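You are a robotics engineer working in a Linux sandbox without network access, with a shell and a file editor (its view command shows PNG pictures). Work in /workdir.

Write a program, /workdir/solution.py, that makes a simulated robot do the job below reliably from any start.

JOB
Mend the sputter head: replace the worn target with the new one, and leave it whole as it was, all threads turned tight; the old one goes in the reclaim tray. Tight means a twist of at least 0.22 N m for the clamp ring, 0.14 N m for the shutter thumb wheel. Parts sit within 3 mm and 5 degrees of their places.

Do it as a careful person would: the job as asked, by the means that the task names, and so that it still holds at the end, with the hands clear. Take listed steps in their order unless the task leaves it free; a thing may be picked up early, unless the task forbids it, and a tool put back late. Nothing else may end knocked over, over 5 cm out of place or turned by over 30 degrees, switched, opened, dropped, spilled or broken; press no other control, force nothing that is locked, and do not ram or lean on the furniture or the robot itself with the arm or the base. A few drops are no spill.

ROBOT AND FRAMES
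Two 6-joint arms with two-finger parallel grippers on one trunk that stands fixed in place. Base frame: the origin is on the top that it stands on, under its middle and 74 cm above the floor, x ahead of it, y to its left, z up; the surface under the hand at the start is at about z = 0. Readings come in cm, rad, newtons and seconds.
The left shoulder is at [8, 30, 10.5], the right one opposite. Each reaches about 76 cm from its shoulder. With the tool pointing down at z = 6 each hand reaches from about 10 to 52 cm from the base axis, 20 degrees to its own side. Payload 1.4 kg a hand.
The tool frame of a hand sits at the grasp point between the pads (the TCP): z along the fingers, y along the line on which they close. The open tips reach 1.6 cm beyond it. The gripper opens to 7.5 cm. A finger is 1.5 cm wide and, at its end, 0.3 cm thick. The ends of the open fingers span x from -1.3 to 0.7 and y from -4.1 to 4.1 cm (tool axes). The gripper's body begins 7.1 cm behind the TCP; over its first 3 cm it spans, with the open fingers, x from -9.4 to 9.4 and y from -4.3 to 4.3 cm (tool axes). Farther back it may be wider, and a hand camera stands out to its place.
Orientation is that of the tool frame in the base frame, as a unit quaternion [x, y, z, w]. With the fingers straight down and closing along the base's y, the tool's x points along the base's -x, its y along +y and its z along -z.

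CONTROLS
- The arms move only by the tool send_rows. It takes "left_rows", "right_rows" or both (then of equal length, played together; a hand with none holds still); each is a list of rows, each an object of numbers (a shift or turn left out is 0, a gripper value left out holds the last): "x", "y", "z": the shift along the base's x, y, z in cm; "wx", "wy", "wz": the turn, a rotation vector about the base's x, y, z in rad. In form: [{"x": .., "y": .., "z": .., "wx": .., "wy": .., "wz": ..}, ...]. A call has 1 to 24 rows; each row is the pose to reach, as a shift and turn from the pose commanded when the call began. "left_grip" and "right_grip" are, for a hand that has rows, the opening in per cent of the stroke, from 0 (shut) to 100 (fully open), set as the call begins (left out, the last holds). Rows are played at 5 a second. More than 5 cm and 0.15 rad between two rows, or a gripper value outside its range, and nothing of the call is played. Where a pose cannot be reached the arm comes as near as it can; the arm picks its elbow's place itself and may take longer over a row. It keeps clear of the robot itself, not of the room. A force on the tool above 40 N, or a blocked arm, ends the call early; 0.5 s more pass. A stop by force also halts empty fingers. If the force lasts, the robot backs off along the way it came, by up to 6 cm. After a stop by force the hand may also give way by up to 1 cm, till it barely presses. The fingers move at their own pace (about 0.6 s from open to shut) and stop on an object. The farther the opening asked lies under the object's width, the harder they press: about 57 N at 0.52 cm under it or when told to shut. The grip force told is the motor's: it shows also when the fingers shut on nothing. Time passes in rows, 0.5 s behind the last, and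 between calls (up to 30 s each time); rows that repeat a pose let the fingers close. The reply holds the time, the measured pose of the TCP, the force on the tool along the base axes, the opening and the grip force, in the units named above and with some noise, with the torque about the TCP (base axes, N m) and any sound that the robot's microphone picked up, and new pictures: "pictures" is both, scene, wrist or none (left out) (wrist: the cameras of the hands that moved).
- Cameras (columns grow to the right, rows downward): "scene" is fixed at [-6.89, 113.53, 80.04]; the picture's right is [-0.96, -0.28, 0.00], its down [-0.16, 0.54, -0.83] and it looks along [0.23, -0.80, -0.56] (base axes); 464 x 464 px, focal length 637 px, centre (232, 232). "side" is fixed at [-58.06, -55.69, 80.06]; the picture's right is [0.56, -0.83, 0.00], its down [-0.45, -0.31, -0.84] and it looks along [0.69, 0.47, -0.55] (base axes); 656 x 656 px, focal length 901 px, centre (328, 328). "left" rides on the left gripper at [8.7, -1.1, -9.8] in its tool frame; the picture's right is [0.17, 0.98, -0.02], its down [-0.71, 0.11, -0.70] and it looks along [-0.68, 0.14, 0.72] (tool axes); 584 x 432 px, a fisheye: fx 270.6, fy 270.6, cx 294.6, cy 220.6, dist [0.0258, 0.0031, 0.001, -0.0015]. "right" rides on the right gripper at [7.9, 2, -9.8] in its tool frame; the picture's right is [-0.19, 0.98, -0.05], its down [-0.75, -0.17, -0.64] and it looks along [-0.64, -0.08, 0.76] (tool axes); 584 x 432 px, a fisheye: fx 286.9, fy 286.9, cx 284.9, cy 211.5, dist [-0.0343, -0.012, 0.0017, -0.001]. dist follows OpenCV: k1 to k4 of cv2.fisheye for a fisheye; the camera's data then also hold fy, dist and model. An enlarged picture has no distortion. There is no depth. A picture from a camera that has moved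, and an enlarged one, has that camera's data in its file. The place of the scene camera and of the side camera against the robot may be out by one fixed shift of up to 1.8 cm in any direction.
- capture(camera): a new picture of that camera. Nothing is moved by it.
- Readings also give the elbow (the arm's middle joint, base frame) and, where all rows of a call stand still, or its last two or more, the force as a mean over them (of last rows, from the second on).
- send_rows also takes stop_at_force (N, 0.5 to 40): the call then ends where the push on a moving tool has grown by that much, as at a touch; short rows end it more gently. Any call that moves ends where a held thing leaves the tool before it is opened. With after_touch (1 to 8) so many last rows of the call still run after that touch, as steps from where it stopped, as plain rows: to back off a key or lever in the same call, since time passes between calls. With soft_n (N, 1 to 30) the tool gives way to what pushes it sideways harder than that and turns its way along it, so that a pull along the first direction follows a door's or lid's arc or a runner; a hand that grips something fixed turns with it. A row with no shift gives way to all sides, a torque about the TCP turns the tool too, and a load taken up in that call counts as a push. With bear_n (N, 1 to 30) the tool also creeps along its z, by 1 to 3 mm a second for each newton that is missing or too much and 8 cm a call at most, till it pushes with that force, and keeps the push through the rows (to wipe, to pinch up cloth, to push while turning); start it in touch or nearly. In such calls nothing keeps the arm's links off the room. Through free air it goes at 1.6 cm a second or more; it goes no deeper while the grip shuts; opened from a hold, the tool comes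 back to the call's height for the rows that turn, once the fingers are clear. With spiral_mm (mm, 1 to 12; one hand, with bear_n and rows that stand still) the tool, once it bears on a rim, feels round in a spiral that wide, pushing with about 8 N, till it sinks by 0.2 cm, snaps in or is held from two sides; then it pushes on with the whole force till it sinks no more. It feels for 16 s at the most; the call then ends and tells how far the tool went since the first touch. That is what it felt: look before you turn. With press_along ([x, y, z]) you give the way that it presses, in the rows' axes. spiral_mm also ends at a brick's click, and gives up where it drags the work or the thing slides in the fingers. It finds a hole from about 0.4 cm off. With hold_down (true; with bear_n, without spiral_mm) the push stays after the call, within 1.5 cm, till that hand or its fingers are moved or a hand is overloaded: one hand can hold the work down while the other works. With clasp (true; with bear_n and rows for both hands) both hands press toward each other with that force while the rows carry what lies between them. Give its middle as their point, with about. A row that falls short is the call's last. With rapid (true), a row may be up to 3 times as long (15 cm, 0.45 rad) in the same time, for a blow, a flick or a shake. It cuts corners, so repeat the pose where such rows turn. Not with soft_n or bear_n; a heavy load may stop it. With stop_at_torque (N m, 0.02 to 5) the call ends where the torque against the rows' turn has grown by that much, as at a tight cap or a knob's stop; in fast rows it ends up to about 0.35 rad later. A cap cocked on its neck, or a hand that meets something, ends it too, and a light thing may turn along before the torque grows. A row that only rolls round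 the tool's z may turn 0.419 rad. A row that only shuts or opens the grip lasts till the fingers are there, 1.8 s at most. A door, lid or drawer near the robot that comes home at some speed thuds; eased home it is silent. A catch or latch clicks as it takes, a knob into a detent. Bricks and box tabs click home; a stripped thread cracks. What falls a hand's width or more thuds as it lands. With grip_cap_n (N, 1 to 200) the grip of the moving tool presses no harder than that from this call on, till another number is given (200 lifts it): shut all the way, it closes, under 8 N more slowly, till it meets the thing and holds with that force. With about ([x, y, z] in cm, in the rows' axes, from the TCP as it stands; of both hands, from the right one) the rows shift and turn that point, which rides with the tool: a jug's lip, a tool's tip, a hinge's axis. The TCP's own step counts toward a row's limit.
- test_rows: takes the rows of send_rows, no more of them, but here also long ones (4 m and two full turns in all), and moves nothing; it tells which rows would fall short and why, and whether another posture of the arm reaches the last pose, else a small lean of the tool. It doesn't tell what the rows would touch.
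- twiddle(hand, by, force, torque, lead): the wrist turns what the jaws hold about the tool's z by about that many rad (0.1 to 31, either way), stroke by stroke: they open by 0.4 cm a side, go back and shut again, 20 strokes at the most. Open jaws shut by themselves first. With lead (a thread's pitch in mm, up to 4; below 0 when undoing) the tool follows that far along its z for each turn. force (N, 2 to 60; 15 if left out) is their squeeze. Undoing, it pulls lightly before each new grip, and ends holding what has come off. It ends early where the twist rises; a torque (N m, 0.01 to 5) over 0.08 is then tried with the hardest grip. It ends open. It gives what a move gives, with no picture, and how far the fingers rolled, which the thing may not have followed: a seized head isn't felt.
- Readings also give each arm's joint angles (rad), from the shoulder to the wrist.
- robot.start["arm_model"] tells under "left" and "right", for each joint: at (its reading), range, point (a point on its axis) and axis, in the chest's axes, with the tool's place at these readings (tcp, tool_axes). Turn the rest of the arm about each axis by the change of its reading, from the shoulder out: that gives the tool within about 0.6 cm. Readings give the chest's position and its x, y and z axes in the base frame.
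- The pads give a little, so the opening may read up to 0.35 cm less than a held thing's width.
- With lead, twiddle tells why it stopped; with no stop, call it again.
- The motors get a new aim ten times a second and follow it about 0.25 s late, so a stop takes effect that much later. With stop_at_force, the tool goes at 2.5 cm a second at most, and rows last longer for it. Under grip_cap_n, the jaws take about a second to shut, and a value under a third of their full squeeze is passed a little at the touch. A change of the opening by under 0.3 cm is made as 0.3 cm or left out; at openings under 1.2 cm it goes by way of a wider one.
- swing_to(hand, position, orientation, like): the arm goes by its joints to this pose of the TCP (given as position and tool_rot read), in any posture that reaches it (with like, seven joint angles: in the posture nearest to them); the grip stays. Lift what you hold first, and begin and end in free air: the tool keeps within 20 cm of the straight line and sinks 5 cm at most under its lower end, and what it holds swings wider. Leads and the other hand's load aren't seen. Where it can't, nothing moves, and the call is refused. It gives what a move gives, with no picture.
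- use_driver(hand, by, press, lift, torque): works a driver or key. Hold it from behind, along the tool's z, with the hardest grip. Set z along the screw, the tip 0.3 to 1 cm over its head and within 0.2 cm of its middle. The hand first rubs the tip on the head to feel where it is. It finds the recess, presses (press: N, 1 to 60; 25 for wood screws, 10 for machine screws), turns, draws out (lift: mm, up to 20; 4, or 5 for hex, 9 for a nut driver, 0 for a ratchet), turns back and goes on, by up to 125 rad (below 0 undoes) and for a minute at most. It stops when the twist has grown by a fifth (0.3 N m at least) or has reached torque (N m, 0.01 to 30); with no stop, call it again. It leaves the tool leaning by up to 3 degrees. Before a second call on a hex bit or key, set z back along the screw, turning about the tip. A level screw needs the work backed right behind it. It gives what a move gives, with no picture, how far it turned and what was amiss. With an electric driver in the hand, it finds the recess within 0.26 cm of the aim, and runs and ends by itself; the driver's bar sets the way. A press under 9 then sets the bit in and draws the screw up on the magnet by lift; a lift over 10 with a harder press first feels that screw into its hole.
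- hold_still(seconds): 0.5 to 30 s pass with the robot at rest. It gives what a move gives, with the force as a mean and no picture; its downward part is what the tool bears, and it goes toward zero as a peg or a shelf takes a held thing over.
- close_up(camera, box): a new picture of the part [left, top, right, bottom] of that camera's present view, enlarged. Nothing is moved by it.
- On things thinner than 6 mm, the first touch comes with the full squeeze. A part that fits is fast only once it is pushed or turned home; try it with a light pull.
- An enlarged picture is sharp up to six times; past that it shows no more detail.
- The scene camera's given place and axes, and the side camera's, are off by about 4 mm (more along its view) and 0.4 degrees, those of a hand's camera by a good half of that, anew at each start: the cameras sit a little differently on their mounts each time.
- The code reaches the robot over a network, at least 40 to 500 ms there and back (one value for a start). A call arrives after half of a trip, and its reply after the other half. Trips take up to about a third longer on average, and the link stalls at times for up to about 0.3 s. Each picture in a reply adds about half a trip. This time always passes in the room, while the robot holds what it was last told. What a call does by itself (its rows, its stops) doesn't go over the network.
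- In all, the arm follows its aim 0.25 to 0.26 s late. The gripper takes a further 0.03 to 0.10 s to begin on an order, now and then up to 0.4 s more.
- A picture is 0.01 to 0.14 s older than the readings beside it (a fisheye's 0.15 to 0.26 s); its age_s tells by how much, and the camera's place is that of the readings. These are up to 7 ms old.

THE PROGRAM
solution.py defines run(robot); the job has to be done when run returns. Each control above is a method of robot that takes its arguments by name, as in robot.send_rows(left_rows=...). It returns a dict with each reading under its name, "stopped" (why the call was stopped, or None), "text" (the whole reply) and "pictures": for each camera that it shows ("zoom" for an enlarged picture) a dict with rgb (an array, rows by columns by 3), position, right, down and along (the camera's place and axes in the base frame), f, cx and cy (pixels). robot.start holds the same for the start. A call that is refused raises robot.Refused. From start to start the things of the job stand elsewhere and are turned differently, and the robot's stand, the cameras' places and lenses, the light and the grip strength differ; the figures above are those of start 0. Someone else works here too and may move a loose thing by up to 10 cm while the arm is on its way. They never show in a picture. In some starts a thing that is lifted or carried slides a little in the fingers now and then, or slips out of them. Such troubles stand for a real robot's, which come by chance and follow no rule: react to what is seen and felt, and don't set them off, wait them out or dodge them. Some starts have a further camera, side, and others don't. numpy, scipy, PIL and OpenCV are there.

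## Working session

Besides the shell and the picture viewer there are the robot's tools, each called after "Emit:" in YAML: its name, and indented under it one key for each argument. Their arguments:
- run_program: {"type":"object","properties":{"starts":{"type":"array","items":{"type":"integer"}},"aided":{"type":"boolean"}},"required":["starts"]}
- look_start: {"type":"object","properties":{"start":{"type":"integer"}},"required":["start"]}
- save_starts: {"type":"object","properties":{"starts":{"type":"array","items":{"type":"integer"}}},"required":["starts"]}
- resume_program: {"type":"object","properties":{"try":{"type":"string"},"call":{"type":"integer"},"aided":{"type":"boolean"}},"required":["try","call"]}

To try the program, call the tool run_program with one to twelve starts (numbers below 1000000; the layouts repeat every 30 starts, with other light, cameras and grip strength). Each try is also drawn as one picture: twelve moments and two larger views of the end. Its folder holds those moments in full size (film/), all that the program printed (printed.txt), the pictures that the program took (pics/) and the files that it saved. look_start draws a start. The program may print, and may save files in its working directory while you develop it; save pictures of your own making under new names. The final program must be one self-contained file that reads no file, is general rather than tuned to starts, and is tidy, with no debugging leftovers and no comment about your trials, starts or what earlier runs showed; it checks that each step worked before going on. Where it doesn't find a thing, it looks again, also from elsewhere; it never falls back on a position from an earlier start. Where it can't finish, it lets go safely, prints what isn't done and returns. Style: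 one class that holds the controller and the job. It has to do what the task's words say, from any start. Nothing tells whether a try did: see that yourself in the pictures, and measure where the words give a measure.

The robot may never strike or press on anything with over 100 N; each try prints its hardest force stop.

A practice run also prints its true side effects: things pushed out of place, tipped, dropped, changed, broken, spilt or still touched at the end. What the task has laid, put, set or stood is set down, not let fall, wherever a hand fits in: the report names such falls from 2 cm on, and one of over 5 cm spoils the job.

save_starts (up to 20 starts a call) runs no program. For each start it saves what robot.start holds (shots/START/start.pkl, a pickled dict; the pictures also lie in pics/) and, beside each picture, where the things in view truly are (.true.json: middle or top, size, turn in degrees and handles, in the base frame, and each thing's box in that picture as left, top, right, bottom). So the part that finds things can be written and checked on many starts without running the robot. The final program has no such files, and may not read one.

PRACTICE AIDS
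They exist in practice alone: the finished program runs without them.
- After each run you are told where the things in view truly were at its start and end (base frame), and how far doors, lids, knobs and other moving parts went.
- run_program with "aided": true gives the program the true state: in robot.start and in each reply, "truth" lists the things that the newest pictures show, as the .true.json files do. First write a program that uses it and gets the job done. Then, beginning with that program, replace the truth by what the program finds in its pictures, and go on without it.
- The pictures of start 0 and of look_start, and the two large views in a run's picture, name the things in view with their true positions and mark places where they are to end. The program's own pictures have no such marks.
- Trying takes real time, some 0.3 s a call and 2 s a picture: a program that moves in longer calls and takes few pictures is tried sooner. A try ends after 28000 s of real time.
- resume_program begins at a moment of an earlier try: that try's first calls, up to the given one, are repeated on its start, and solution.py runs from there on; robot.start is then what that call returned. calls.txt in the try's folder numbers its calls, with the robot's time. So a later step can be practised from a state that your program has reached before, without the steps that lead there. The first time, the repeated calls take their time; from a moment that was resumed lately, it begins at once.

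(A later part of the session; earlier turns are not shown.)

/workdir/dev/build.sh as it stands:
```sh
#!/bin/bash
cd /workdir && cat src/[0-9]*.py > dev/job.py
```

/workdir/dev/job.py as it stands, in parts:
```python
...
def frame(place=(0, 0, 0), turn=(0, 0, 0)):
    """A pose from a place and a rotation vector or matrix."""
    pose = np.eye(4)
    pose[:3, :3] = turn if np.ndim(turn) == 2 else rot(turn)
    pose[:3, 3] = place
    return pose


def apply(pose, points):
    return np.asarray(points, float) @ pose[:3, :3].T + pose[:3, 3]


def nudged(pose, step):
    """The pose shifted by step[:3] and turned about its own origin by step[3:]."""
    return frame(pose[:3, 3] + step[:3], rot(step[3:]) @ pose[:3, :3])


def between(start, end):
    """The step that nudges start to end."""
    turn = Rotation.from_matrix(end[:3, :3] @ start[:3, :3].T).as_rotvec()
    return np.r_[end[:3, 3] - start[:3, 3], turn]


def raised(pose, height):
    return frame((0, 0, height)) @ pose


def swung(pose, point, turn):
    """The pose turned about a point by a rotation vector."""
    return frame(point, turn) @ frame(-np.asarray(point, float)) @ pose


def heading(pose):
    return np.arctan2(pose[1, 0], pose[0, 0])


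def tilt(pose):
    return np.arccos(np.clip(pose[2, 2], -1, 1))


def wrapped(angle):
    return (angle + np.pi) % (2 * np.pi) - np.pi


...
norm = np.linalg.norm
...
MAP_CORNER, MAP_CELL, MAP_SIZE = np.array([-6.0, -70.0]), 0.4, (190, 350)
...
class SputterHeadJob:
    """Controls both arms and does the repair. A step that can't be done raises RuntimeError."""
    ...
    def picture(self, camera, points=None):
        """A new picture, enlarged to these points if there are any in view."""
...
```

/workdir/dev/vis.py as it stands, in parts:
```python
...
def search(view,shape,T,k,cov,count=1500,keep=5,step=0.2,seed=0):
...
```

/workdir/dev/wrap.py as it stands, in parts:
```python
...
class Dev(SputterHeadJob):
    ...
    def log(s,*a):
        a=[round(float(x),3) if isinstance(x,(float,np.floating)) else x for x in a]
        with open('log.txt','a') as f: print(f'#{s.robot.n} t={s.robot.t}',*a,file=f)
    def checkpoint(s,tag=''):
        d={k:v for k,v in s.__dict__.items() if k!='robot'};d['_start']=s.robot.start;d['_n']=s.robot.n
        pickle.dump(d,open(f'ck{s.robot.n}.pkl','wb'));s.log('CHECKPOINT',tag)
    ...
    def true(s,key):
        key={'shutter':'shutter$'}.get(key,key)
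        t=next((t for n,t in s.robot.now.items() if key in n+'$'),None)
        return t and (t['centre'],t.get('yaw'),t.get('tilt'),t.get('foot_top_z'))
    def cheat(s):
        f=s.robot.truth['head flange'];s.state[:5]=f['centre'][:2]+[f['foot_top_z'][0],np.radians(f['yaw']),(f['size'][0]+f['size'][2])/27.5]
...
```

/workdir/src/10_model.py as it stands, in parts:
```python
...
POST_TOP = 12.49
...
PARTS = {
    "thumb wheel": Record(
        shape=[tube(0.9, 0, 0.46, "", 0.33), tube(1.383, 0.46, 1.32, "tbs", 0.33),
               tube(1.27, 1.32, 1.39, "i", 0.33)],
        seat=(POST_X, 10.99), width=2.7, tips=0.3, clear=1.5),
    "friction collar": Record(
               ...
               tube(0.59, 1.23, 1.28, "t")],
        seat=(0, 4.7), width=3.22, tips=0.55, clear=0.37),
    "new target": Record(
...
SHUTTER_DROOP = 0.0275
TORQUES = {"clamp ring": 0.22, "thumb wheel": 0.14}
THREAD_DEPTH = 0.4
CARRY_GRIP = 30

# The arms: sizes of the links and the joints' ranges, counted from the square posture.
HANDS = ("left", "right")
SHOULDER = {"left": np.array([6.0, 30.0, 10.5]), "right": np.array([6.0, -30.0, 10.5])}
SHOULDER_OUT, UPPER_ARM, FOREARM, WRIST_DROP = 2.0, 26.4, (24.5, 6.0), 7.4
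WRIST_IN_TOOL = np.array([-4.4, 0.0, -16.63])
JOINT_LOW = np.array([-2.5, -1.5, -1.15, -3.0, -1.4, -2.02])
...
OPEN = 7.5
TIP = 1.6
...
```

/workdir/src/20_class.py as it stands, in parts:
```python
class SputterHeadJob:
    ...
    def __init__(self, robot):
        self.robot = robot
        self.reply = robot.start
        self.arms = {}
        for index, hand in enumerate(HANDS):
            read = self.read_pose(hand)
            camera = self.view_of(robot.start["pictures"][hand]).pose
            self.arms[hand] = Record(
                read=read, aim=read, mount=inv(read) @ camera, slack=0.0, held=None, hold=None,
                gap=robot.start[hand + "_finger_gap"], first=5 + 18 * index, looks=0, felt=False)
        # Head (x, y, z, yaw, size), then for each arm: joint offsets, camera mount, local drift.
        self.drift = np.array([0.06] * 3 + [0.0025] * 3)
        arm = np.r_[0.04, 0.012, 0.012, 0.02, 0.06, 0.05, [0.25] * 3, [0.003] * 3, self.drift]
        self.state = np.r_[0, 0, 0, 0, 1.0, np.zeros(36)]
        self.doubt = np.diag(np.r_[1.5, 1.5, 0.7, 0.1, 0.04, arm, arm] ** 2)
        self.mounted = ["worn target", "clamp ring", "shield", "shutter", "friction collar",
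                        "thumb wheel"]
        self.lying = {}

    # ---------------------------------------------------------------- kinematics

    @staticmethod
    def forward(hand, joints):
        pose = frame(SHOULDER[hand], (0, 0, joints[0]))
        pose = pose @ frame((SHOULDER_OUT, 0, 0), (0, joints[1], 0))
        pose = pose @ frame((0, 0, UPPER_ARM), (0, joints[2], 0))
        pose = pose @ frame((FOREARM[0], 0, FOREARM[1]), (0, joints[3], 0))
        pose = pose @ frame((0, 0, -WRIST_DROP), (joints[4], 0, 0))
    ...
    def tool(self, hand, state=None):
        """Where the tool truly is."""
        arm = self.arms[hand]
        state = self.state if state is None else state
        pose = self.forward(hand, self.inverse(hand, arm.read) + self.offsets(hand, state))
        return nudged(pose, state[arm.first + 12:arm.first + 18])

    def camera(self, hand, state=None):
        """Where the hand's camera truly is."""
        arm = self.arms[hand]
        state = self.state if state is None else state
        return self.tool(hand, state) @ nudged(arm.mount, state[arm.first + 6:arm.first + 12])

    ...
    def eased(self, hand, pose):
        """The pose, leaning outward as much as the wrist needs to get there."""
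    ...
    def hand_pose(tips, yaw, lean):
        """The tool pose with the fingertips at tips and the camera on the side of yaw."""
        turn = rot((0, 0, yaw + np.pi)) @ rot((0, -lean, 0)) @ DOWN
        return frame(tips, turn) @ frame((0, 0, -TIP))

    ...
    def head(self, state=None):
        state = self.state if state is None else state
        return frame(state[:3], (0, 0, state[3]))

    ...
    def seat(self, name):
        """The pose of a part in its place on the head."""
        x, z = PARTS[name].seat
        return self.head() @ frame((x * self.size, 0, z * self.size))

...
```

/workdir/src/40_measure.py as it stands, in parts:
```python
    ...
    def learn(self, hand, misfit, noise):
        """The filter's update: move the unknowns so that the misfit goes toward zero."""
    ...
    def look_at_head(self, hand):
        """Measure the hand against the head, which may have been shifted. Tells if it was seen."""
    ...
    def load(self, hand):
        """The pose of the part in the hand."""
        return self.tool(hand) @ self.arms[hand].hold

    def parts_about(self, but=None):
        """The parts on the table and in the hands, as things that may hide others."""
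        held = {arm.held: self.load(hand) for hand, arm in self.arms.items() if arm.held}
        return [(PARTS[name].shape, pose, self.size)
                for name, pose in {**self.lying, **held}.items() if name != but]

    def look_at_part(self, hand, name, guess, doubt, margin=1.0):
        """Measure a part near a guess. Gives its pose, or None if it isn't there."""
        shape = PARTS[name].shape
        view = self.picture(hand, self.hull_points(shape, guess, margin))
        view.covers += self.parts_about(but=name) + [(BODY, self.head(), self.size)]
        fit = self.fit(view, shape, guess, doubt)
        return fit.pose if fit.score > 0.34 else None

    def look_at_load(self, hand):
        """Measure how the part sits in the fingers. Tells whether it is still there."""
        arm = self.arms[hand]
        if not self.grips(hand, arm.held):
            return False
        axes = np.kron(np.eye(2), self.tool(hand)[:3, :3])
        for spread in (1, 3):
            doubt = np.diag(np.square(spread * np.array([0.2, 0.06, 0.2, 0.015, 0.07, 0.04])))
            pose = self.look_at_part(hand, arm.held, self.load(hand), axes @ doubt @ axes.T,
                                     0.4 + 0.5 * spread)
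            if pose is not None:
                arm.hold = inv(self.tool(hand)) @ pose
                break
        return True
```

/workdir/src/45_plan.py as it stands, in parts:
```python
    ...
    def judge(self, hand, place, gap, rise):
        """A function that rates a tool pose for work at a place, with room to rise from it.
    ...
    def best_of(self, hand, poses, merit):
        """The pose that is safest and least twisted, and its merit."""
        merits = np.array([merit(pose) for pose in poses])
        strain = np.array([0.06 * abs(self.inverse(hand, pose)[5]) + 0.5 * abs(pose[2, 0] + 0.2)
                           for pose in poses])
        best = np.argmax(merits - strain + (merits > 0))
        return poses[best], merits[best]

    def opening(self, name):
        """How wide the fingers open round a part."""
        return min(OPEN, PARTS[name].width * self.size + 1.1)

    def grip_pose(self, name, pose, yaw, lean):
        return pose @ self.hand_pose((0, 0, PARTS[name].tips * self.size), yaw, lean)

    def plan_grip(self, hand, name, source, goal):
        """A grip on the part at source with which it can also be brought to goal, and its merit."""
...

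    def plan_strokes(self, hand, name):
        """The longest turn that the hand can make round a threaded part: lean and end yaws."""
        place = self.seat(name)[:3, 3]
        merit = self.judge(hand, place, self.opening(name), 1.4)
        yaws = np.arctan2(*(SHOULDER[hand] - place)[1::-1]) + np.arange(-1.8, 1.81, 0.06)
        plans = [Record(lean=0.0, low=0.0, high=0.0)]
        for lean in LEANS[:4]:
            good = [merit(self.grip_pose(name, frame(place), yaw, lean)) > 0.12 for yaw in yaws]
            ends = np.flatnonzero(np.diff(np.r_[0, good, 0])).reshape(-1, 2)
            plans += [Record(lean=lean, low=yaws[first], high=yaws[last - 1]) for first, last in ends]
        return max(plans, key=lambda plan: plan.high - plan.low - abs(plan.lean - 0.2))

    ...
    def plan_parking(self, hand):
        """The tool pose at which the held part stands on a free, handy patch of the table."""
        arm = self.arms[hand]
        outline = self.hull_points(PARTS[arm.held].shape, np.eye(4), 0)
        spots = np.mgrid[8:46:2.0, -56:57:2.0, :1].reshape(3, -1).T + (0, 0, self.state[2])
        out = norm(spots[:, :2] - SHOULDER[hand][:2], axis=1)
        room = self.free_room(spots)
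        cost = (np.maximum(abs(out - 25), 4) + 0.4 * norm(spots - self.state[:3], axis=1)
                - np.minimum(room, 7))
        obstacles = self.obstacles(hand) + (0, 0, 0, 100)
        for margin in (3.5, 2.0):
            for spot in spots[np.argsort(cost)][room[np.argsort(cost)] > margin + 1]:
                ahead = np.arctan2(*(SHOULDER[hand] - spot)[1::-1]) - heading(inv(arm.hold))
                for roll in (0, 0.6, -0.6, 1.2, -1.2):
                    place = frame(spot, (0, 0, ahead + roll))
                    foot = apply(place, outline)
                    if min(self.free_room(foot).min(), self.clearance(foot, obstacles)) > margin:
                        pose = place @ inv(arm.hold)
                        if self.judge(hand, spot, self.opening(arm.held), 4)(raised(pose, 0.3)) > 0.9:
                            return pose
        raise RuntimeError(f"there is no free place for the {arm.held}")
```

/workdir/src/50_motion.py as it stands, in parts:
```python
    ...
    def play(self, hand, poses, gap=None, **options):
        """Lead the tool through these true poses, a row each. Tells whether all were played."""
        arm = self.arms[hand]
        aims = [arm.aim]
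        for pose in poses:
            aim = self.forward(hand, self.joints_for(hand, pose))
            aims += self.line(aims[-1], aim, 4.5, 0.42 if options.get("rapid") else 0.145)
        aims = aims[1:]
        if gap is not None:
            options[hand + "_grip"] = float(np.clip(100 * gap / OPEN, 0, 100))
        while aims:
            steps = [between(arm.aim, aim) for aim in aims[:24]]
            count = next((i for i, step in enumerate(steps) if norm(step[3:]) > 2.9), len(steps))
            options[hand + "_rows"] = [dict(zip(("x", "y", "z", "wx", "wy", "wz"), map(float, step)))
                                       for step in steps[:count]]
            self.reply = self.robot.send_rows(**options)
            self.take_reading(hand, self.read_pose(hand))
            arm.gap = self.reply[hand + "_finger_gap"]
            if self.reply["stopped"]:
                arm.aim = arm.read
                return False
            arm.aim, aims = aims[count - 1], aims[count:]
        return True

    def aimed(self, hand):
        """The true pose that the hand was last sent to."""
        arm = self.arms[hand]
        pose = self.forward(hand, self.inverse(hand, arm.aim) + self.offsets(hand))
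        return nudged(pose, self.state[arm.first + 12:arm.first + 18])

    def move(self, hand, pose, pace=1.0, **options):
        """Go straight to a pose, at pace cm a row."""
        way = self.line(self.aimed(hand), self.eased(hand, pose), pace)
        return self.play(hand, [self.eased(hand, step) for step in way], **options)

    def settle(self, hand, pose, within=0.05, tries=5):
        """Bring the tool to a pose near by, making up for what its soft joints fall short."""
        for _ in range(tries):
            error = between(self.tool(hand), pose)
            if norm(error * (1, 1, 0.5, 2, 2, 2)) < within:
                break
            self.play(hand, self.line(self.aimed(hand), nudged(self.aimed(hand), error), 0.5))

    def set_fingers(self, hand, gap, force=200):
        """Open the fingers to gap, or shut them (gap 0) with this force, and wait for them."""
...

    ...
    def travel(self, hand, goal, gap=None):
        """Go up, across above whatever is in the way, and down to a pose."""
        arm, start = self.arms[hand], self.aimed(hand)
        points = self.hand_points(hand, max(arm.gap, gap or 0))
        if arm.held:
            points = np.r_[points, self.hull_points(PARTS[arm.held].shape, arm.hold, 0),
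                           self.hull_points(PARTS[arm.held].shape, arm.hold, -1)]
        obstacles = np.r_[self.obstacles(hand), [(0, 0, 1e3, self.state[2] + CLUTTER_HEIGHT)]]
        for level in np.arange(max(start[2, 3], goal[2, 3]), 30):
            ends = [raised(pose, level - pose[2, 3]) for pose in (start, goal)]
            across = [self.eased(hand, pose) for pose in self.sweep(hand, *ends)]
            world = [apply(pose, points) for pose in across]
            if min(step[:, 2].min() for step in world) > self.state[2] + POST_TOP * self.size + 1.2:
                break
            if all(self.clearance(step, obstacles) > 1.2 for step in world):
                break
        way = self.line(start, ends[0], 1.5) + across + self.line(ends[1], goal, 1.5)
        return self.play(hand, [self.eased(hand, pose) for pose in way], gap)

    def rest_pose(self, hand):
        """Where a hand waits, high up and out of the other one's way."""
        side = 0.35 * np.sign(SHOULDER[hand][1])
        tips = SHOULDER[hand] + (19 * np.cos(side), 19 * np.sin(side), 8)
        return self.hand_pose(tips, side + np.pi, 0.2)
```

```bash
cd /workdir && python3 - <<'E'
import re
p='src/10_model.py';s=open(p).read()
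s=s.replace("width=3.22, tips=0.55","width=3.22, tips=0.72")
s=s.replace('''TORQUES = {"clamp ring": 0.22, "thumb wheel": 0.14}
THREAD_DEPTH = 0.4
CARRY_GRIP = 30
''','''CARRY_GRIP = 30
# Each thread: its turns; the grip (N) to run it; and the torque reading (N m) at which it is
# tight, which lies above the twist asked for by as much as the joints' friction can add.
THREADS = {"clamp ring": Record(turns=2.0, grip=22, tight=0.22 + 0.19),
           "thumb wheel": Record(turns=3.0, grip=32, tight=0.14 + 0.17)}
PITCH, THREAD_DEPTH = 0.1, 0.4
''')
open(p,'w').write(s)

p='src/20_class.py';s=open(p).read()
s=s.replace('''        self.lying = {}
''','''        self.lying = {}
        self.hand = None
        self.tray = None
        self.free = None

    @staticmethod
    def require(condition, trouble):
        if not condition:
            raise RuntimeError(trouble)
''')
open(p,'w').write(s)

p='src/40_measure.py';s=open(p).read()
s=s.replace('''        """Measure how the part sits in the fingers. Tells whether it is still there."""
        arm = self.arms[hand]
        if not self.grips(hand, arm.held):
            return False
''','''        """Measure how the part sits in the fingers."""
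        arm = self.arms[hand]
''').replace('''                arm.hold = inv(self.tool(hand)) @ pose
                break
        return True
''','''                arm.hold = inv(self.tool(hand)) @ pose
                break
''')
open(p,'w').write(s)

p='src/50_motion.py';s=open(p).read()
s=s.replace('''            if self.reply["stopped"]:
                arm.aim = arm.read
                return False
            arm.aim, aims = aims[count - 1], aims[count:]
        return True
''','''            stop = self.reply["stopped"]
            arm.aim, aims = (arm.read, []) if stop else (aims[count - 1], aims[count:])
            self.require(not stop or "torque" in stop, stop)
            self.require(not arm.held or self.grips(hand, arm.held), f"the {arm.held} slipped out")
        return not stop
''')
s=s.replace('''        return self.play(hand, [self.eased(hand, step) for step in way], **options)''','''        self.play(hand, [self.eased(hand, step) for step in way], **options)''')
s=s.replace('''        return self.play(hand, [self.eased(hand, pose) for pose in way], gap)''','''        self.play(hand, [self.eased(hand, pose) for pose in way], gap)''')
s=s.replace('''    def rest_pose(self, hand):
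        """Where a hand waits, high up and out of the other one's way."""
        side = 0.35 * np.sign(SHOULDER[hand][1])
        tips = SHOULDER[hand] + (19 * np.cos(side), 19 * np.sin(side), 8)
        return self.hand_pose(tips, side + np.pi, 0.2)
''','''    def high_pose(self, hand, bearing, distance, roll=0.0, height=18.5):
        """A pose above all things, at a bearing and distance from the shoulder."""
        tips = SHOULDER[hand][:2] + distance * np.array([np.cos(bearing), np.sin(bearing)])
        return self.hand_pose((*tips, height), bearing + np.pi + roll, 0.2)

    def rest_pose(self, hand):
        """Where a hand waits, out of the other one's way."""
        return self.high_pose(hand, 0.35 * np.sign(SHOULDER[hand][1]), 19)
''')
open(p,'w').write(s)
E
cat > src/60_steps.py <<'E'
    # ---------------------------------------------------------------- handling parts

    def use(self, hand):
        """Send the other hand to rest, and let this one learn its errors if it hasn't yet."""
        if self.hand not in (None, hand):
            self.travel(self.hand, self.rest_pose(self.hand))
        self.hand = hand
        for roll, back in ((0, 5), (1.3, 0), (-1.3, 0)) if self.arms[hand].looks < 2 else ():
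            out = self.state[:2] - SHOULDER[hand][:2]
            height = self.state[2] + POST_TOP * self.size + 3 + back / 2
            self.travel(hand, self.high_pose(hand, np.arctan2(out[1], out[0]),
                                             np.clip(norm(out) - back, 18, 36), roll, height), OPEN)
            self.look_at_head(hand)
        self.require(self.arms[hand].looks >= 2, f"the {hand} camera can't make out the head")
        return hand

    def choose_hand(self, place, merit):
        """Use the hand with the best merit; the nearer one and the one at work come first."""
        return self.use(max(HANDS, key=lambda hand: min(merit(hand), 0.7) + 0.1 * (hand == self.hand)
                            - 0.01 * max(25, norm(place[:2, 3] - SHOULDER[hand][:2]))))

    def place_of(self, name):
        return self.seat(name) if name in self.mounted else self.lying[name]

    def height_of(self, name):
        return max(solid.high for solid in PARTS[name].shape) * self.size

    def way_out(self, name, pose):
        """How far a part at this pose has to rise to come clear of its seat."""
        off = (pose - self.seat(name))[:3, 3]
        return max(0, PARTS[name].clear * self.size - off[2]) if norm(off[:2]) < 1 else 0

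    def hover_height(self, name, pose):
        """How far above its grip the fingertips are clear of a part, and of the stud."""
        top = max(self.height_of(name), self.way_out(name, pose))
        return top - PARTS[name].tips * self.size + 1.2

    def inspect(self, hand, name):
        """Look at a part from near by to learn just where it is."""
        if name in self.mounted:
            self.require(self.look_at_head(hand), "the head isn't where it was")
        else:
            doubt = [0.5, 0.5, 0.25, 0.03, 0.03, 0.08]
            pose = self.look_at_part(hand, name, self.lying[name], doubt, 1.8)
            self.require(pose is not None, f"the {name} isn't where it was")
            self.lying[name] = pose

    def feel_top(self, hand, name, hold):
        """Touch a part's top with the fingertips, to learn how far they are from the camera."""
        part = PARTS[name]
        touch = self.place_of(name) @ raised(inv(hold), self.height_of(name) - part.tips * self.size)
        self.play(hand, [self.aimed(hand)] * 2, 0.62 * part.width * self.size)
        self.settle(hand, raised(touch, 0.8), 0.15)
        self.move(hand, raised(self.aimed(hand), -1.6), 0.3)
        top = apply(inv(self.camera(hand)) @ touch, (0, 0, TIP))

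        def misfit(state):
            tip = apply(self.tool(hand, state), (0.2, 0, TIP))
            return (tip - apply(self.camera(hand, state), top))[2:]

        if abs(misfit(self.state)[0]) < 0.75:
            self.learn(hand, misfit, np.eye(1) * 0.04 ** 2)
        self.arms[hand].felt = True
        self.move(hand, raised(touch, 1.2))
        self.set_fingers(hand, self.opening(name))

    def reach_for(self, hand, name, grip):
        """Put the open fingers round a part."""
        before = self.place_of(name)
        hold, hover = inv(grip) @ before, self.hover_height(name, before)
        self.travel(hand, before @ raised(inv(hold), hover + 0.3), self.opening(name))
        self.inspect(hand, name)
        self.require(norm(between(before, self.place_of(name))[:3]) < 2.5, f"the {name} has moved")
        if not self.arms[hand].felt:
            self.feel_top(hand, name, hold)
            self.inspect(hand, name)
        self.settle(hand, self.place_of(name) @ raised(inv(hold), hover - 0.7), 0.2)
        self.settle(hand, self.place_of(name) @ inv(hold), 0.08, 3)

    def grips(self, hand, name):
        """Whether the shut fingers are as far apart as this part is wide."""
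        return -0.5 < self.arms[hand].gap - PARTS[name].width * self.size < 0.2

    def grasp(self, hand, name, force):
        self.set_fingers(hand, 0, force)
        self.require(self.grips(hand, name), f"the fingers missed the {name}")

    def lift(self, hand, name, pose):
        """Raise the part, which the fingers have at this pose, clear of where it was."""
        arm = self.arms[hand]
        arm.held, arm.hold = name, inv(self.tool(hand)) @ pose
        self.lying.pop(name, None)
        self.mounted = [other for other in self.mounted if other != name]
        self.move(hand, raised(self.tool(hand), self.way_out(name, pose) + 1.6), 0.4)
        self.look_at_load(hand)
        self.require(not self.way_out(name, self.load(hand)), f"the {name} is stuck")

    def pick(self, name, goal):
        """Take a part off the head or the table with a hand that can bring it to goal."""
        source = self.place_of(name)
        hand = self.choose_hand(source, lambda hand: self.plan_grip(hand, name, source, goal)[1])
        grip, merit = self.plan_grip(hand, name, self.place_of(name), goal)
        self.require(merit > -0.1, f"the {name} is out of reach")
        self.reach_for(hand, name, grip)
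        self.grasp(hand, name, CARRY_GRIP)
        self.lift(hand, name, self.place_of(name))
        return hand

    def let_go(self, hand):
        """Open the fingers where they are and draw them up."""
        arm = self.arms[hand]
        name, pose, arm.held = arm.held, self.load(hand), None
        self.lying[name] = pose
        self.withdraw(hand, name)

    def withdraw(self, hand, name):
        self.play(hand, [self.tool(hand)] * 3, self.opening(name))
        self.move(hand, raised(self.tool(hand), self.hover_height(name, self.place_of(name))), 0.7)

    def set_down(self, hand, place):
        """Stand the held part at a place."""
        arm = self.arms[hand]
        self.travel(hand, raised(place @ inv(arm.hold), 1.5))
        self.look_at_load(hand)
        self.settle(hand, raised(place @ inv(arm.hold), -0.35), tries=1)
        self.let_go(hand)

    def insert(self, hand):
        """Lower the held part onto its seat, or onto the start of its thread."""
        arm = self.arms[hand]
        name = arm.held
        clear = PARTS[name].clear * self.size
        home = 0.18 + THREAD_DEPTH * (name in THREADS)
        turn = inv(self.seat(name)) @ self.plan_turn(hand, self.seat(name), clear + 0.5)

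        def above(level):
            return raised(self.seat(name) @ turn @ inv(arm.hold), level)

        def height():
            return (self.load(hand) - self.seat(name))[2, 3]

        self.travel(hand, above(clear + 1.5))
        for _ in range(3):
            self.look_at_load(hand)
            self.settle(hand, above(clear + 0.7), 0.15)
            self.require(self.look_at_head(hand), "the head isn't where it was")
            self.settle(hand, above(clear + 0.4), tries=1)
            self.settle(hand, above(clear + 0.2), 0.04)
            self.move(hand, raised(self.aimed(hand), -min(0.9, clear + 0.55)), 0.25)
            for _ in range(5):
                before = height()
                if home < before < clear - 0.3:
                    self.settle(hand, above(max(before - 2.0, -0.3)), tries=1)
                if height() < home:
                    return
                if height() > before - 0.5:
                    self.wiggle(hand, above(height() - 0.5))
                    if height() < home + 0.17:
                        return
                    if height() > before - 0.15:
                        break
            self.move(hand, above(clear + 1.5), 0.5)
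        raise RuntimeError(f"the {name} doesn't go onto its seat")

    def wiggle(self, hand, pose):
        """Circle round a pose, wider and wider, so that a part on a rim finds its way in."""
        angles = np.arange(1, 23) * 0.8
        steps = [0.025 * a * np.array([np.cos(a), np.sin(a), 0, 0, 0, 0.2 * np.sin(0.6 * a)])
                 for a in angles]
        self.play(hand, [nudged(pose, step) for step in steps] + [pose])

    def note(self, name, pose):
        """Keep where a part was seen: on its seat, or anywhere else."""
        off = inv(self.seat(name)) @ pose
        self.lying.pop(name, None)
        self.mounted = [other for other in self.mounted if other != name]
        if (norm(off[:2, 3]) < 0.25 and abs(off[2, 3]) < 0.25 + THREAD_DEPTH * (name in THREADS)
                and tilt(off) < 0.07 and (name != "shutter" or abs(heading(off)) < 0.08)):
            self.mounted.append(name)
        else:
            self.lying[name] = pose

    def check_seat(self, hand, name):
        """Look whether a part sits in its place. Gives how high above it it is."""
        self.look_at_head(hand)
        pose = self.look_at_part(hand, name, self.seat(name), [0.1, 0.1, 0.3, 0.05, 0.05, 0.05])
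        self.require(pose is not None, f"the {name} isn't on the head")
        self.note(name, pose)
        self.require(name in self.mounted, f"the {name} sits askew")
        return (pose - self.seat(name))[2, 3]

    # ---------------------------------------------------------------- threads

    def hand_for_thread(self, name):
        def merit(hand):
            plan = self.plan_strokes(hand, name)
            return (plan.high - plan.low) / 4

        hand = self.choose_hand(self.seat(name), merit)
        self.require(merit(hand) > 0.1, f"there is no room to turn the {name}")
        return hand, self.plan_strokes(hand, name)

    def stroke(self, name, lean, start, end, rise, pace):
        """Tool poses from one yaw to another round a threaded part, so high above its seat."""
        place = raised(frame(self.seat(name)[:3, 3]), rise)
        yaws = np.linspace(start, end, int(np.ceil(abs(end - start) / pace)) + 1)
        return [self.grip_pose(name, place, yaw, lean) for yaw in yaws]

    def swing_back(self, hand, name, poses):
        """Open the fingers and go round the part for a new grip."""
        self.play(hand, [self.tool(hand)] * 3 + poses[1:], self.opening(name), rapid=True)
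        self.look_at_head(hand)

    def unscrew(self, name):
        """Turn a threaded part until it comes free, and lift it off."""
        hand, plan = self.hand_for_thread(name)
        span = plan.high - plan.low
        self.reach_for(hand, name, self.stroke(name, plan.lean, plan.low, plan.low, 0, 1)[0])
        for turns in np.arange(0, 2 * THREADS[name].turns + 2, span / (2 * np.pi)):
            rise = min(PITCH * turns, THREAD_DEPTH)
            self.settle(hand, self.stroke(name, plan.lean, plan.low, plan.low, rise, 1)[0], 0.15, 1)
            self.grasp(hand, name, CARRY_GRIP if turns else 200)
            level = self.tool(hand)[2, 3]
            loose = plan.low + (0 if turns else 0.35)
            if not turns:
                yaw = self.state[3]
                self.play(hand, self.stroke(name, plan.lean, plan.low, loose, rise, 0.06))
                self.look_at_head(hand)
                self.require(self.state[3] - yaw < 0.15, f"the head turns with the {name}")
            self.play(hand, self.stroke(name, plan.lean, loose, plan.high, rise + 0.15, 0.3), rapid=True)
            for pull in (0.6, 1.3) if turns + span / (2 * np.pi) > THREADS[name].turns + 0.2 else ():
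                self.play(hand, self.stroke(name, plan.lean, plan.high, plan.high, rise + pull, 1) * 2)
                risen = self.tool(hand)[2, 3] - level
                if risen > 0.85:
                    self.lift(hand, name, raised(self.seat(name), rise + risen))
                    return hand
                if risen < 0.25:
                    break
            self.swing_back(hand, name, self.stroke(name, plan.lean, plan.high, plan.low, rise, 0.3))
        raise RuntimeError(f"the {name} doesn't come off")

    def tighten(self, name):
        """Run a threaded part down until it bears, and turn it tight."""
        hand, plan = self.hand_for_thread(name)
        thread, turns = THREADS[name], 0.0
        self.reach_for(hand, name, self.stroke(name, plan.lean, plan.high, plan.high, 0.25, 1)[0])
        bears = False
        for _ in range(6 + int(4 * np.pi * thread.turns / (plan.high - plan.low))):
            rise = max(0.25 - PITCH * turns, 0)
            self.settle(hand, self.stroke(name, plan.lean, plan.high, plan.high, rise, 1)[0], 0.15, 1)
            self.grasp(hand, name, 200 if bears else thread.grip)
            if bears and self.twist(hand, name):
                self.withdraw(hand, name)
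                self.require(self.check_seat(hand, name) < 0.25, f"the {name} jams on its thread")
                return
            if not bears:
                poses = self.stroke(name, plan.lean, plan.high, plan.low, rise - 0.3, 0.12)
                bears = not self.play(hand, poses, stop_at_torque=0.14)
            else:
                bears = False
            turned = wrapped(plan.high - heading(self.tool(hand)) - 2) + 2
            turns += turned / (2 * np.pi)
            self.swing_back(hand, name,
                            self.stroke(name, plan.lean, plan.high - turned, plan.high, rise, 0.3))
        raise RuntimeError(f"the {name} doesn't come tight")

    def twist(self, hand, name):
        """Turn the gripped part on in small steps. Tells whether the torque shows it tight."""
        start, torques = self.aimed(hand), [0, 0]
        for angle in np.arange(0.03, 0.6, 0.03):
            self.play(hand, [swung(start, self.seat(name)[:3, 3], (0, 0, -angle))])
            torques.append(self.reply[hand + "_ft_torque"][2])
            if np.mean(torques[-3:]) > THREADS[name].tight:
                return True
        return False

E
cat > src/80_job.py <<'E'
    # ---------------------------------------------------------------- the job

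    def take_off(self, name):
        """Take a part off the head and stand it on the table."""
        place = self.place_of(name)
        if norm(place[:2, 3] - self.state[:2]) < 10 * self.size:
            screwed = name in THREADS and name in self.mounted
            hand = self.unscrew(name) if screwed else self.pick(name, place)
            self.set_down(hand, self.plan_parking(hand))

    def discard(self, name):
        """Lay a part in the reclaim tray."""
        hand = self.pick(name, self.tray)
        self.travel(hand, raised(self.plan_turn(hand, self.tray, 3) @ inv(self.arms[hand].hold), 6))
        self.look_at_tray(hand)
        self.set_down(hand, self.plan_turn(hand, self.tray, 3))
        self.inspect(hand, name)

    def put_on(self, name):
        """Put a part in its place on the head."""
        if name not in self.mounted:
            hand = self.pick(name, self.seat(name))
            self.insert(hand)
            self.let_go(hand)
            self.check_seat(hand, name)
        if name in THREADS:
            self.tighten(name)

    def recover(self, name):
        """After a setback: empty the hand, get it clear and see where the part is now."""
        hand, arm = self.hand, self.arms[self.hand]
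        held, arm.held = arm.held, None
        self.play(hand, [self.tool(hand)] * 4)
        if held and self.grips(hand, held):
            arm.held = held
            self.set_down(hand, self.plan_parking(hand))
        else:
            if held:
                self.lying[held] = self.load(hand)
            self.withdraw(hand, name)
        self.search(hand, name)

    def persist(self, step, name):
        """Do a step, beginning it anew after each setback."""
        for attempts_left in range(5, -1, -1):
            try:
                return step(name)
            except RuntimeError as trouble:
                if not attempts_left:
                    raise
                print(f"Trying again: {trouble}.")
            self.recover(name)

    def steps(self):
        covers = ["thumb wheel", "friction collar", "shutter", "shield", "clamp ring"]
        return ([(self.take_off, name) for name in covers] + [(self.discard, "worn target")]
                + [(self.put_on, name) for name in ["new target"] + covers[::-1]])
E
python3 - <<'E'
p='/workdir/src/45_plan.py';s=open(p).read()
s=s.replace('''    def plan_strokes(self''','''    def plan_turn(self, hand, place, rise):
        """The place for the held part, turned about its axis as suits the hand if it is round."""
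        arm = self.arms[hand]
        turns = [0] if arm.held == "shutter" else np.linspace(0, 2 * np.pi, 72, endpoint=False)
        poses = [place @ frame(turn=(0, 0, turn)) @ inv(arm.hold) for turn in turns]
        pose, merit = self.best_of(hand, poses,
                                   self.judge(hand, place[:3, 3], self.opening(arm.held), rise))
        self.require(merit > -0.1, f"the {arm.held} can't be brought to its place in this grip")
        return pose @ arm.hold

    def plan_strokes(self''')
s=s.replace('''"""The tool pose at which the held part stands on a free, handy patch of the table."""''','''"""A place for the held part on a free, handy patch of the table."""''')
s=s.replace('''                            return pose
        raise''','''                            return place
        raise''')
open(p,'w').write(s)
E
python3 -c "
import json
for t in json.load(open('/workdir/shots/14/pics/000_scene.true.json'))['things'] if isinstance(json.load(open('/workdir/shots/14/pics/000_scene.true.json')),dict) else json.load(open('/workdir/shots/14/pics/000_scene.true.json')): print(t)
" 2>&1 | cut -c1-260; ls shots/14 shots/14/pics
```

```text
{'name': 'head flange', 'centre': [36.6, -25.9, 5.2], 'size': [14.7, 14.7, 12.3], 'yaw': -78.0, 'tilt': 0, 'foot_top_z': [-0.9, 11.4], 'box': [188, 213, 255, 297]}
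{'name': 'new target', 'centre': [12.9, -9.4, 0.5], 'size': [3.2, 3.2, 1.3], 'yaw': 124.0, 'tilt': 0, 'foot_top_z': [-0.1, 1.1], 'box': [270, 366, 287, 384]}
{'name': 'aperture ring', 'centre': [36.6, -25.9, 6.2], 'size': [4.6, 4.6, 1.5], 'yaw': -78.0, 'tilt': 0, 'foot_top_z': [5.5, 7.0], 'box': [210, 251, 232, 258]}
{'name': 'shutter', 'centre': [37.1, -28.1, 8.1], 'size': [9.5, 5.0, 1.5], 'yaw': -78.0, 'tilt': 1, 'foot_top_z': [7.2, 9.0], 'box': [209, 224, 236, 255]}
{'name': 'friction collar', 'centre': [37.8, -31.7, 9.4], 'size': [2.3, 2.2, 0.9], 'yaw': -78.0, 'tilt': 1, 'foot_top_z': [9.0, 9.9], 'box': [226, 220, 237, 226]}
{'name': 'cathode shield', 'centre': [36.6, -25.9, 3.3], 'size': [5.5, 5.5, 5.6], 'yaw': -78.0, 'tilt': 0, 'foot_top_z': [0.5, 6.1], 'box': [208, 247, 234, 277]}
{'name': 'shutter thumb wheel', 'centre': [37.8, -31.8, 10.6], 'size': [2.7, 2.7, 1.4], 'yaw': -78.0, 'tilt': 0, 'foot_top_z': [9.9, 11.2], 'box': [225, 210, 238, 222]}
{'name': 'spu scrap', 'top': [58.9, -32.9, -0.5], 'size': [11.3, 9.1], 'yaw': -1.0}
{'name': 'code reader book-in key', 'centre': [58.1, 31.0, 2.0], 'handles': [[58.2, 30.9, 2.4]], 'moves': 'slides', 'axis': [-0.25, 0.15, -0.96], 'now': -0.0, 'shut_open': [0.0, 0.3]}
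{'name': 'reclaim tray', 'centre': [58.9, -32.9, 0.3], 'size': [11.8, 9.7, 2.3], 'yaw': -1.0, 'tilt': 0, 'foot_top_z': [-0.9, 1.4], 'box': [128, 188, 188, 234]}
{'name': 'code reader book-out key', 'centre': [62.3, 37.7, 2.0], 'handles': [[62.4, 37.7, 2.4]], 'moves': 'slides', 'axis': [-0.25, 0.15, -0.96], 'now': -0.0, 'shut_open': [0.0, 0.3]}
{'name': 'code reader cord', 'centre': [34.8, 58.0, 6.1], 'corners': [[37.6, 54.3, -0.1], [33.2, 59.5, 14.6], [33.2, 59.5, 14.6], [37.6, 54.3, -0.1]], 'top_z': 16.0}
{'name': 'leaflet', 'centre': [38.4, 1.1, 11.9], 'size': [40.7, 18.6, 25.7], 'yaw': -26.0, 'tilt': 0, 'foot_top_z': [-0.9, 24.8], 'box': [48, 211, 233, 464]}
{'name': 'spares board', 'centre': [11.5, -4.7, -0.5], 'size': [9.3, 9.3, 0.8], 'yaw': -5.0, 'tilt': 0, 'foot_top_z': [-0.9, -0.1], 'box': [237, 369, 307, 433]}
{'name': 'tag cassette', 'centre': [77.0, 43.9, 0.8], 'size': [6.6, 8.0, 3.4], 'yaw': 58.0, 'tilt': 0, 'foot_top_z': [-0.9, 2.5]}
{'name': 'orange duster', 'centre': [79.5, -22.2, 1.2], 'corners': [[85.9, -27.8, -0.8], [88.0, -24.1, 1.6], [71.5, -15.2, 0.6], [70.9, -23.1, 0.3]], 'top_z': 4.7, 'own_corners': [[77.3, -22.2, -0.8], [87.1, -27.1, -0.6], [71.7, -24.2, 0.3], [71.4, -15.4, -0.8
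shots/14:
pics
start.pkl

shots/14/pics:
000_left.json
000_left.png
000_left.true.json
000_right.json
000_right.png
000_right.true.json
000_scene.json
000_scene.png
000_scene.true.json
000_side.json
000_side.png
000_side.true.json
```

```bash
cd /workdir && cat > src/70_find.py <<'E'
    # ---------------------------------------------------------------- finding things

    def look_round(self, hand):
        """Pictures of the table from above the hand's resting place."""
        views = []
        side = np.sign(SHOULDER[hand][1])
        for bearing, roll in ((0, -1.2), (0, 1.2), (0.35, 0)):
            self.travel(hand, self.high_pose(hand, side * bearing, 19, side * roll), OPEN)
            views.append(self.picture(hand))
        return views

E
cat >> dev/wrap.py <<'E'

import copy
class Aided(Dev):
    def sight(s):
        s.robot.truth={}
        for c in s.robot.start['pictures']: s.robot.capture(camera=c)
    def tpose(s,key):
        key={'shutter':'shutter$'}.get(key,key)
        t=next((t for n,t in s.robot.truth.items() if key in n+'$'),None)
        if t is None: return None
        f=s.robot.truth['head flange'];d=s.state[:3]-np.r_[f['centre'][:2],f['foot_top_z'][0]]
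        if norm(d)>2: d*=0
        p=frame(np.r_[t['centre'][:2],t['foot_top_z'][0]]+d,(0,0,np.radians(t['yaw'])))
        if key=='shutter$': p=p@frame((3.83*s.size,0,0))
        return p
    def survey(s):
        for h in HANDS: s.move(h,raised(s.tool(h),6),2)
        rec=[]
        pic=s.picture
        def keep(c,points=None):
            v=pic(c,points);rec.append(dict(cam=c,view=v,truth=s.robot.now,arm=copy.deepcopy(s.arms.get(c))));return v
        s.picture=keep
        for h in HANDS: s.look_round(h)
        for c in s.robot.start['pictures']:
            if c not in HANDS: s.picture(c)
        del s.picture
        for r in rec: r['view']={**vars(r['view']),'fields':{},'image':np.clip(r['view'].image+.5,0,255).astype(np.uint8)}
        s.cheat()
        T=s.robot.truth
        free=np.ones(MAP_SIZE,np.uint8)
        for n,t in T.items():
            if 'corners' in t: P=np.array(t['corners'])[:,:2]
            elif 'centre' in t and 'size' in t: P=apply(frame(t['centre'],(0,0,np.radians(t['yaw']))),np.array([[1,1,0],[1,-1,0],[-1,-1,0],[-1,1,0]])*t['size']/2)[:,:2]
            else: continue
            cv2.fillPoly(free,[np.round((P-MAP_CORNER)/MAP_CELL)[:,::-1].astype(np.int32)],0)
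        if T['head flange']['centre'][0]>30 and T['reclaim tray']['centre'][0]>50: free[:,:60]=0
        free[:15]=0
        s.free=cv2.distanceTransform(free,cv2.DIST_L2,5)*MAP_CELL
        s.tray=raised(s.tpose('tray'),0.4);s.lying['new target']=s.tpose('new target')
        s.use(min(HANDS,key=lambda h:norm(s.state[:2]-SHOULDER[h][:2])))
        pickle.dump(dict(rec=rec,truth=T,state=s.state,doubt=s.doubt),open('survey.pkl','wb'))
    def look_at_tray(s,hand):
        s.sight();p=raised(s.tpose('tray'),0.4);s.log('tray',(p-s.tray)[:3,3]);s.tray=p
        v=s.picture(hand,apply(p,[(x,y,z) for x in(-8,8) for y in(-7,7) for z in(0,2)]))
        pickle.dump(dict(view={**vars(v),'image':np.clip(v.image+.5,0,255).astype(np.uint8)},tray=p,truth=s.robot.truth,covers=s.parts_about()),open('tray.pkl','wb'))
    def search(s,hand,name):
        s.sight();f=s.robot.truth['head flange']
        if norm(s.state[:2]-f['centre'][:2])>2: s.log('HEAD MOVED');s.state[:2]=f['centre'][:2];s.state[3]=np.radians(f['yaw']);s.doubt[[0,1,3],[0,1,3]]+=[1,1,.01]
        p=s.tpose(name);s.require(p is not None,'lost');s.robot.now=s.robot.truth
        s.log('SEARCH',name,'thought',s.place_of(name)[:3,3],'true',s.true(name),'flange',s.true('flange'));print('SEARCH',name,s.place_of(name)[:3,3],s.true(name))
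        s.note(name,p)
def drive(j,first=0,last=99,survey=True):
    try:
        if survey: j.survey()
        for i,(step,name) in list(enumerate(j.steps()))[first:last]:
            j.checkpoint(f'step {i} {step.__name__} {name} flange {j.true("flange")}')
            j.persist(step,name)
        j.travel(j.hand,j.rest_pose(j.hand));print('DONE',j.robot.t)
    except RuntimeError as e: print('FAILED',e,j.robot.n);j.log('FAILED',e)
    except Exception: print(traceback.format_exc()[-1200:])
def _recover(s,name):
    s.log('RECOVER',name,s.last_trouble);s.checkpoint('recover '+name);print('at',s.robot.n);SputterHeadJob.recover(s,name)
def _require(s,c,t):
    if not c: s.last_trouble=t;raise RuntimeError(t)
def _twist(s,hand,name):
    n=s.robot.n;a=s.true(name);r=SputterHeadJob.twist(s,hand,name);s.log('twist',name,r,s.robot.n-n,'steps',a,s.true(name),s.true('flange'),s.true('shutter'));return r
def _swing(s,hand,name,poses):
    s.log('  stroke',name,s.reply['stopped'] and 'STOP',s.reply[hand+'_ft_torque'],s.true(name),s.true('flange'));SputterHeadJob.swing_back(s,hand,name,poses)
def _seat(s,hand,name):
    r=SputterHeadJob.check_seat(s,hand,name);s.log('check_seat',name,r,s.true(name),s.true('flange'));return r
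Dev.recover=_recover;Dev.require=_require;Dev.twist=_twist;Dev.swing_back=_swing;Dev.check_seat=_seat
E
dev/build.sh
cat > solution.py <<'E'
import sys; sys.path.insert(0,'/workdir/dev')
from wrap import *
def run(robot):
    drive(Aided(robot))
E
python3 -c "
import sys;sys.path.insert(0,'dev');import wrap"
```

```text
(no output)
```

Emit:
run_program:
  starts: [0,2]
  aided: true

```text
start 0: the program ran to its end; ended at 806 s after 557 calls; force stops 0; side effects: none; picture: runs/017_start0/film.png
truly, at the start (base frame, cm): head flange middle [26.0, 16.2, 6.0], turned -52.0 degrees; new target middle [27.0, 47.1, 1.4], turned -43.0 degrees; aperture ring middle [26.0, 16.2, 7.0], turned -52.0 degrees; shutter middle [27.4, 14.5, 8.8], turned -52.0 degrees; friction collar middle [29.6, 11.7, 10.1], turned -52.0 degrees; cathode shield middle [26.0, 16.2, 4.1], turned -52.0 degrees; shutter thumb wheel middle [29.6, 11.6, 11.2], turned -52.0 degrees; spu scrap top [21.7, -12.3, 0.4], turned -79.0 degrees; orange duster middle [36.6, -24.6, 2.1], its own corners [[35.8, -22.5, 0.1], [34.6, -33.4, 0.3], [32.1, -17.9, 1.1], [40.2, -14.6, 0.1]], 18% lying open; leaflet middle [49.2, 16.6, 13.1], turned -103.0 degrees; spares board middle [31.5, 46.9, 0.4], turned -105.0 degrees; reclaim tray middle [21.7, -12.3, 1.2], turned -79.0 degrees; jar lid middle [68.4, -8.4, 8.0], turned 54.0 degrees; sample jar middle [68.4, -8.4, 4.2], turned 54.0 degrees; code reader book-in key middle [79.2, 13.8, 2.9], slid to -0.0 (shut 0.0, open 0.3)
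truly, at the end (base frame, cm): head flange middle [25.9, 16.3, 6.0], turned -55.0 degrees; aperture ring middle [25.9, 16.3, 7.1], turned -44.0 degrees; shutter middle [27.2, 14.5, 8.8], turned -55.0 degrees; friction collar middle [29.3, 11.5, 10.1], turned -62.0 degrees; cathode shield middle [25.9, 16.3, 4.2], turned -44.0 degrees; shutter thumb wheel middle [29.3, 11.5, 11.2], turned -16.0 degrees; worn target middle [21.5, -11.9, 1.0], turned -81.0 degrees; spu scrap top [21.7, -12.3, 0.4], turned -79.0 degrees; spares board middle [31.5, 46.9, 0.4], turned -105.0 degrees; orange duster middle [36.6, -24.6, 2.1], its own corners [[35.8, -22.5, 0.1], [34.6, -33.4, 0.3], [32.1, -17.9, 1.1], [40.2, -14.6, 0.1]], 18% lying open; reclaim tray middle [21.7, -12.3, 1.2], turned -79.0 degrees; leaflet middle [49.2, 16.6, 13.1], turned -103.0 degrees
truly, parts that move: code reader book-in key slides from 0 (shut) to 3 (open) mm: -0 at the start, -0 to -0 on the way, -0 at the end
Trying again: stopped in row 5 (left hand): the held thing left the tool; the commanded pose is now the measured one.
at 344
SEARCH shield [19.99  2.37  7.55] ([20.2, 2.0, 2.7], -75.0, 0, [0.0, 5.5])
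Trying again: the shutter isn't where it was.
at 378
SEARCH shutter [27.93 33.98 -0.23] ([21.9, 37.4, 0.8], -2.0, 0, [0.0, 1.5])
DONE 805.6

start 2: the program ran to its end; ended at 334 s after 185 calls; force stops 0; side effects: the hand isn't clear of spu clamp; picture: runs/017_start2/film.png
truly, at the start (base frame, cm): head flange middle [24.4, 10.7, 5.4], turned -78.0 degrees; new target middle [33.9, 37.1, 0.5], turned -32.0 degrees; aperture ring middle [24.4, 10.7, 6.4], turned -78.0 degrees; shutter middle [24.9, 8.5, 8.4], turned -78.0 degrees; friction collar middle [25.7, 4.8, 9.7], turned -78.0 degrees; cathode shield middle [24.4, 10.7, 3.4], turned -78.0 degrees; shutter thumb wheel middle [25.7, 4.7, 10.9], turned -78.0 degrees; spu scrap top [21.3, -9.4, -0.5], turned -129.0 degrees; orange duster middle [40.6, -30.2, 1.2], its own corners [[39.8, -28.1, -0.8], [38.6, -39.0, -0.6], [36.0, -23.6, 0.2], [44.1, -20.3, -0.8]], 18% lying open; spares board middle [32.1, 38.8, -0.5], turned -110.0 degrees; leaflet middle [48.1, 5.1, 11.9], turned -93.0 degrees; reclaim tray middle [21.3, -9.4, 0.3], turned -129.0 degrees; jar lid middle [75.1, -12.6, 8.0], turned -31.0 degrees; sample jar middle [75.1, -12.6, 3.8], turned -31.0 degrees
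truly, at the end (base frame, cm): head flange middle [22.4, 15.4, 6.0], turned 106.0 degrees; new target middle [33.9, 37.1, 0.5], turned -32.0 degrees; aperture ring middle [21.9, 42.9, 5.0], turned 22.0 degrees; shutter middle [20.9, 27.1, -0.1], turned -89.0 degrees; friction collar middle [27.8, 25.6, -0.5], turned -39.0 degrees; clamp ring middle [22.4, 15.5, 5.1], turned 125.0 degrees; cathode shield middle [21.9, 43.0, 2.0], turned 22.0 degrees; shutter thumb wheel middle [9.8, 7.8, -0.2], turned -19.0 degrees; worn target middle [22.4, 15.6, 5.2], turned 106.0 degrees; spu scrap top [21.3, -9.4, -0.5], turned -129.0 degrees; orange duster middle [40.6, -30.2, 1.2], its own corners [[39.8, -28.1, -0.8], [38.6, -39.0, -0.6], [36.0, -23.6, 0.2], [44.1, -20.3, -0.8]], 18% lying open; reclaim tray middle [21.3, -9.4, 0.3], turned -129.0 degrees; spares board middle [32.1, 38.8, -0.5], turned -110.0 degrees; leaflet middle [48.1, 5.1, 11.9], turned -93.0 degrees
Trying again: the fingers missed the clamp ring.
at 139
SEARCH clamp ring [22.4  15.4   3.23] ([22.4, 15.5, 5.1], 125.0, 7, [3.7, 6.5])
Trying again: the head isn't where it was.
at 149
SEARCH clamp ring [22.4  15.4   3.23] ([22.4, 15.5, 5.1], 125.0, 7, [3.7, 6.5])
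Trying again: the head isn't where it was.
at 158
SEARCH clamp ring [22.4  15.4   3.23] ([22.4, 15.5, 5.1], 125.0, 7, [3.7, 6.5])
Trying again: the head isn't where it was.
at 167
SEARCH clamp ring [22.4  15.4   3.23] ([22.4, 15.5, 5.1], 125.0, 7, [3.7, 6.5])
Trying again: the head isn't where it was.
at 176
SEARCH clamp ring [22.4  15.4   3.23] ([22.4, 15.5, 5.1], 125.0, 7, [3.7, 6.5])
FAILED the head isn't where it was 185
```

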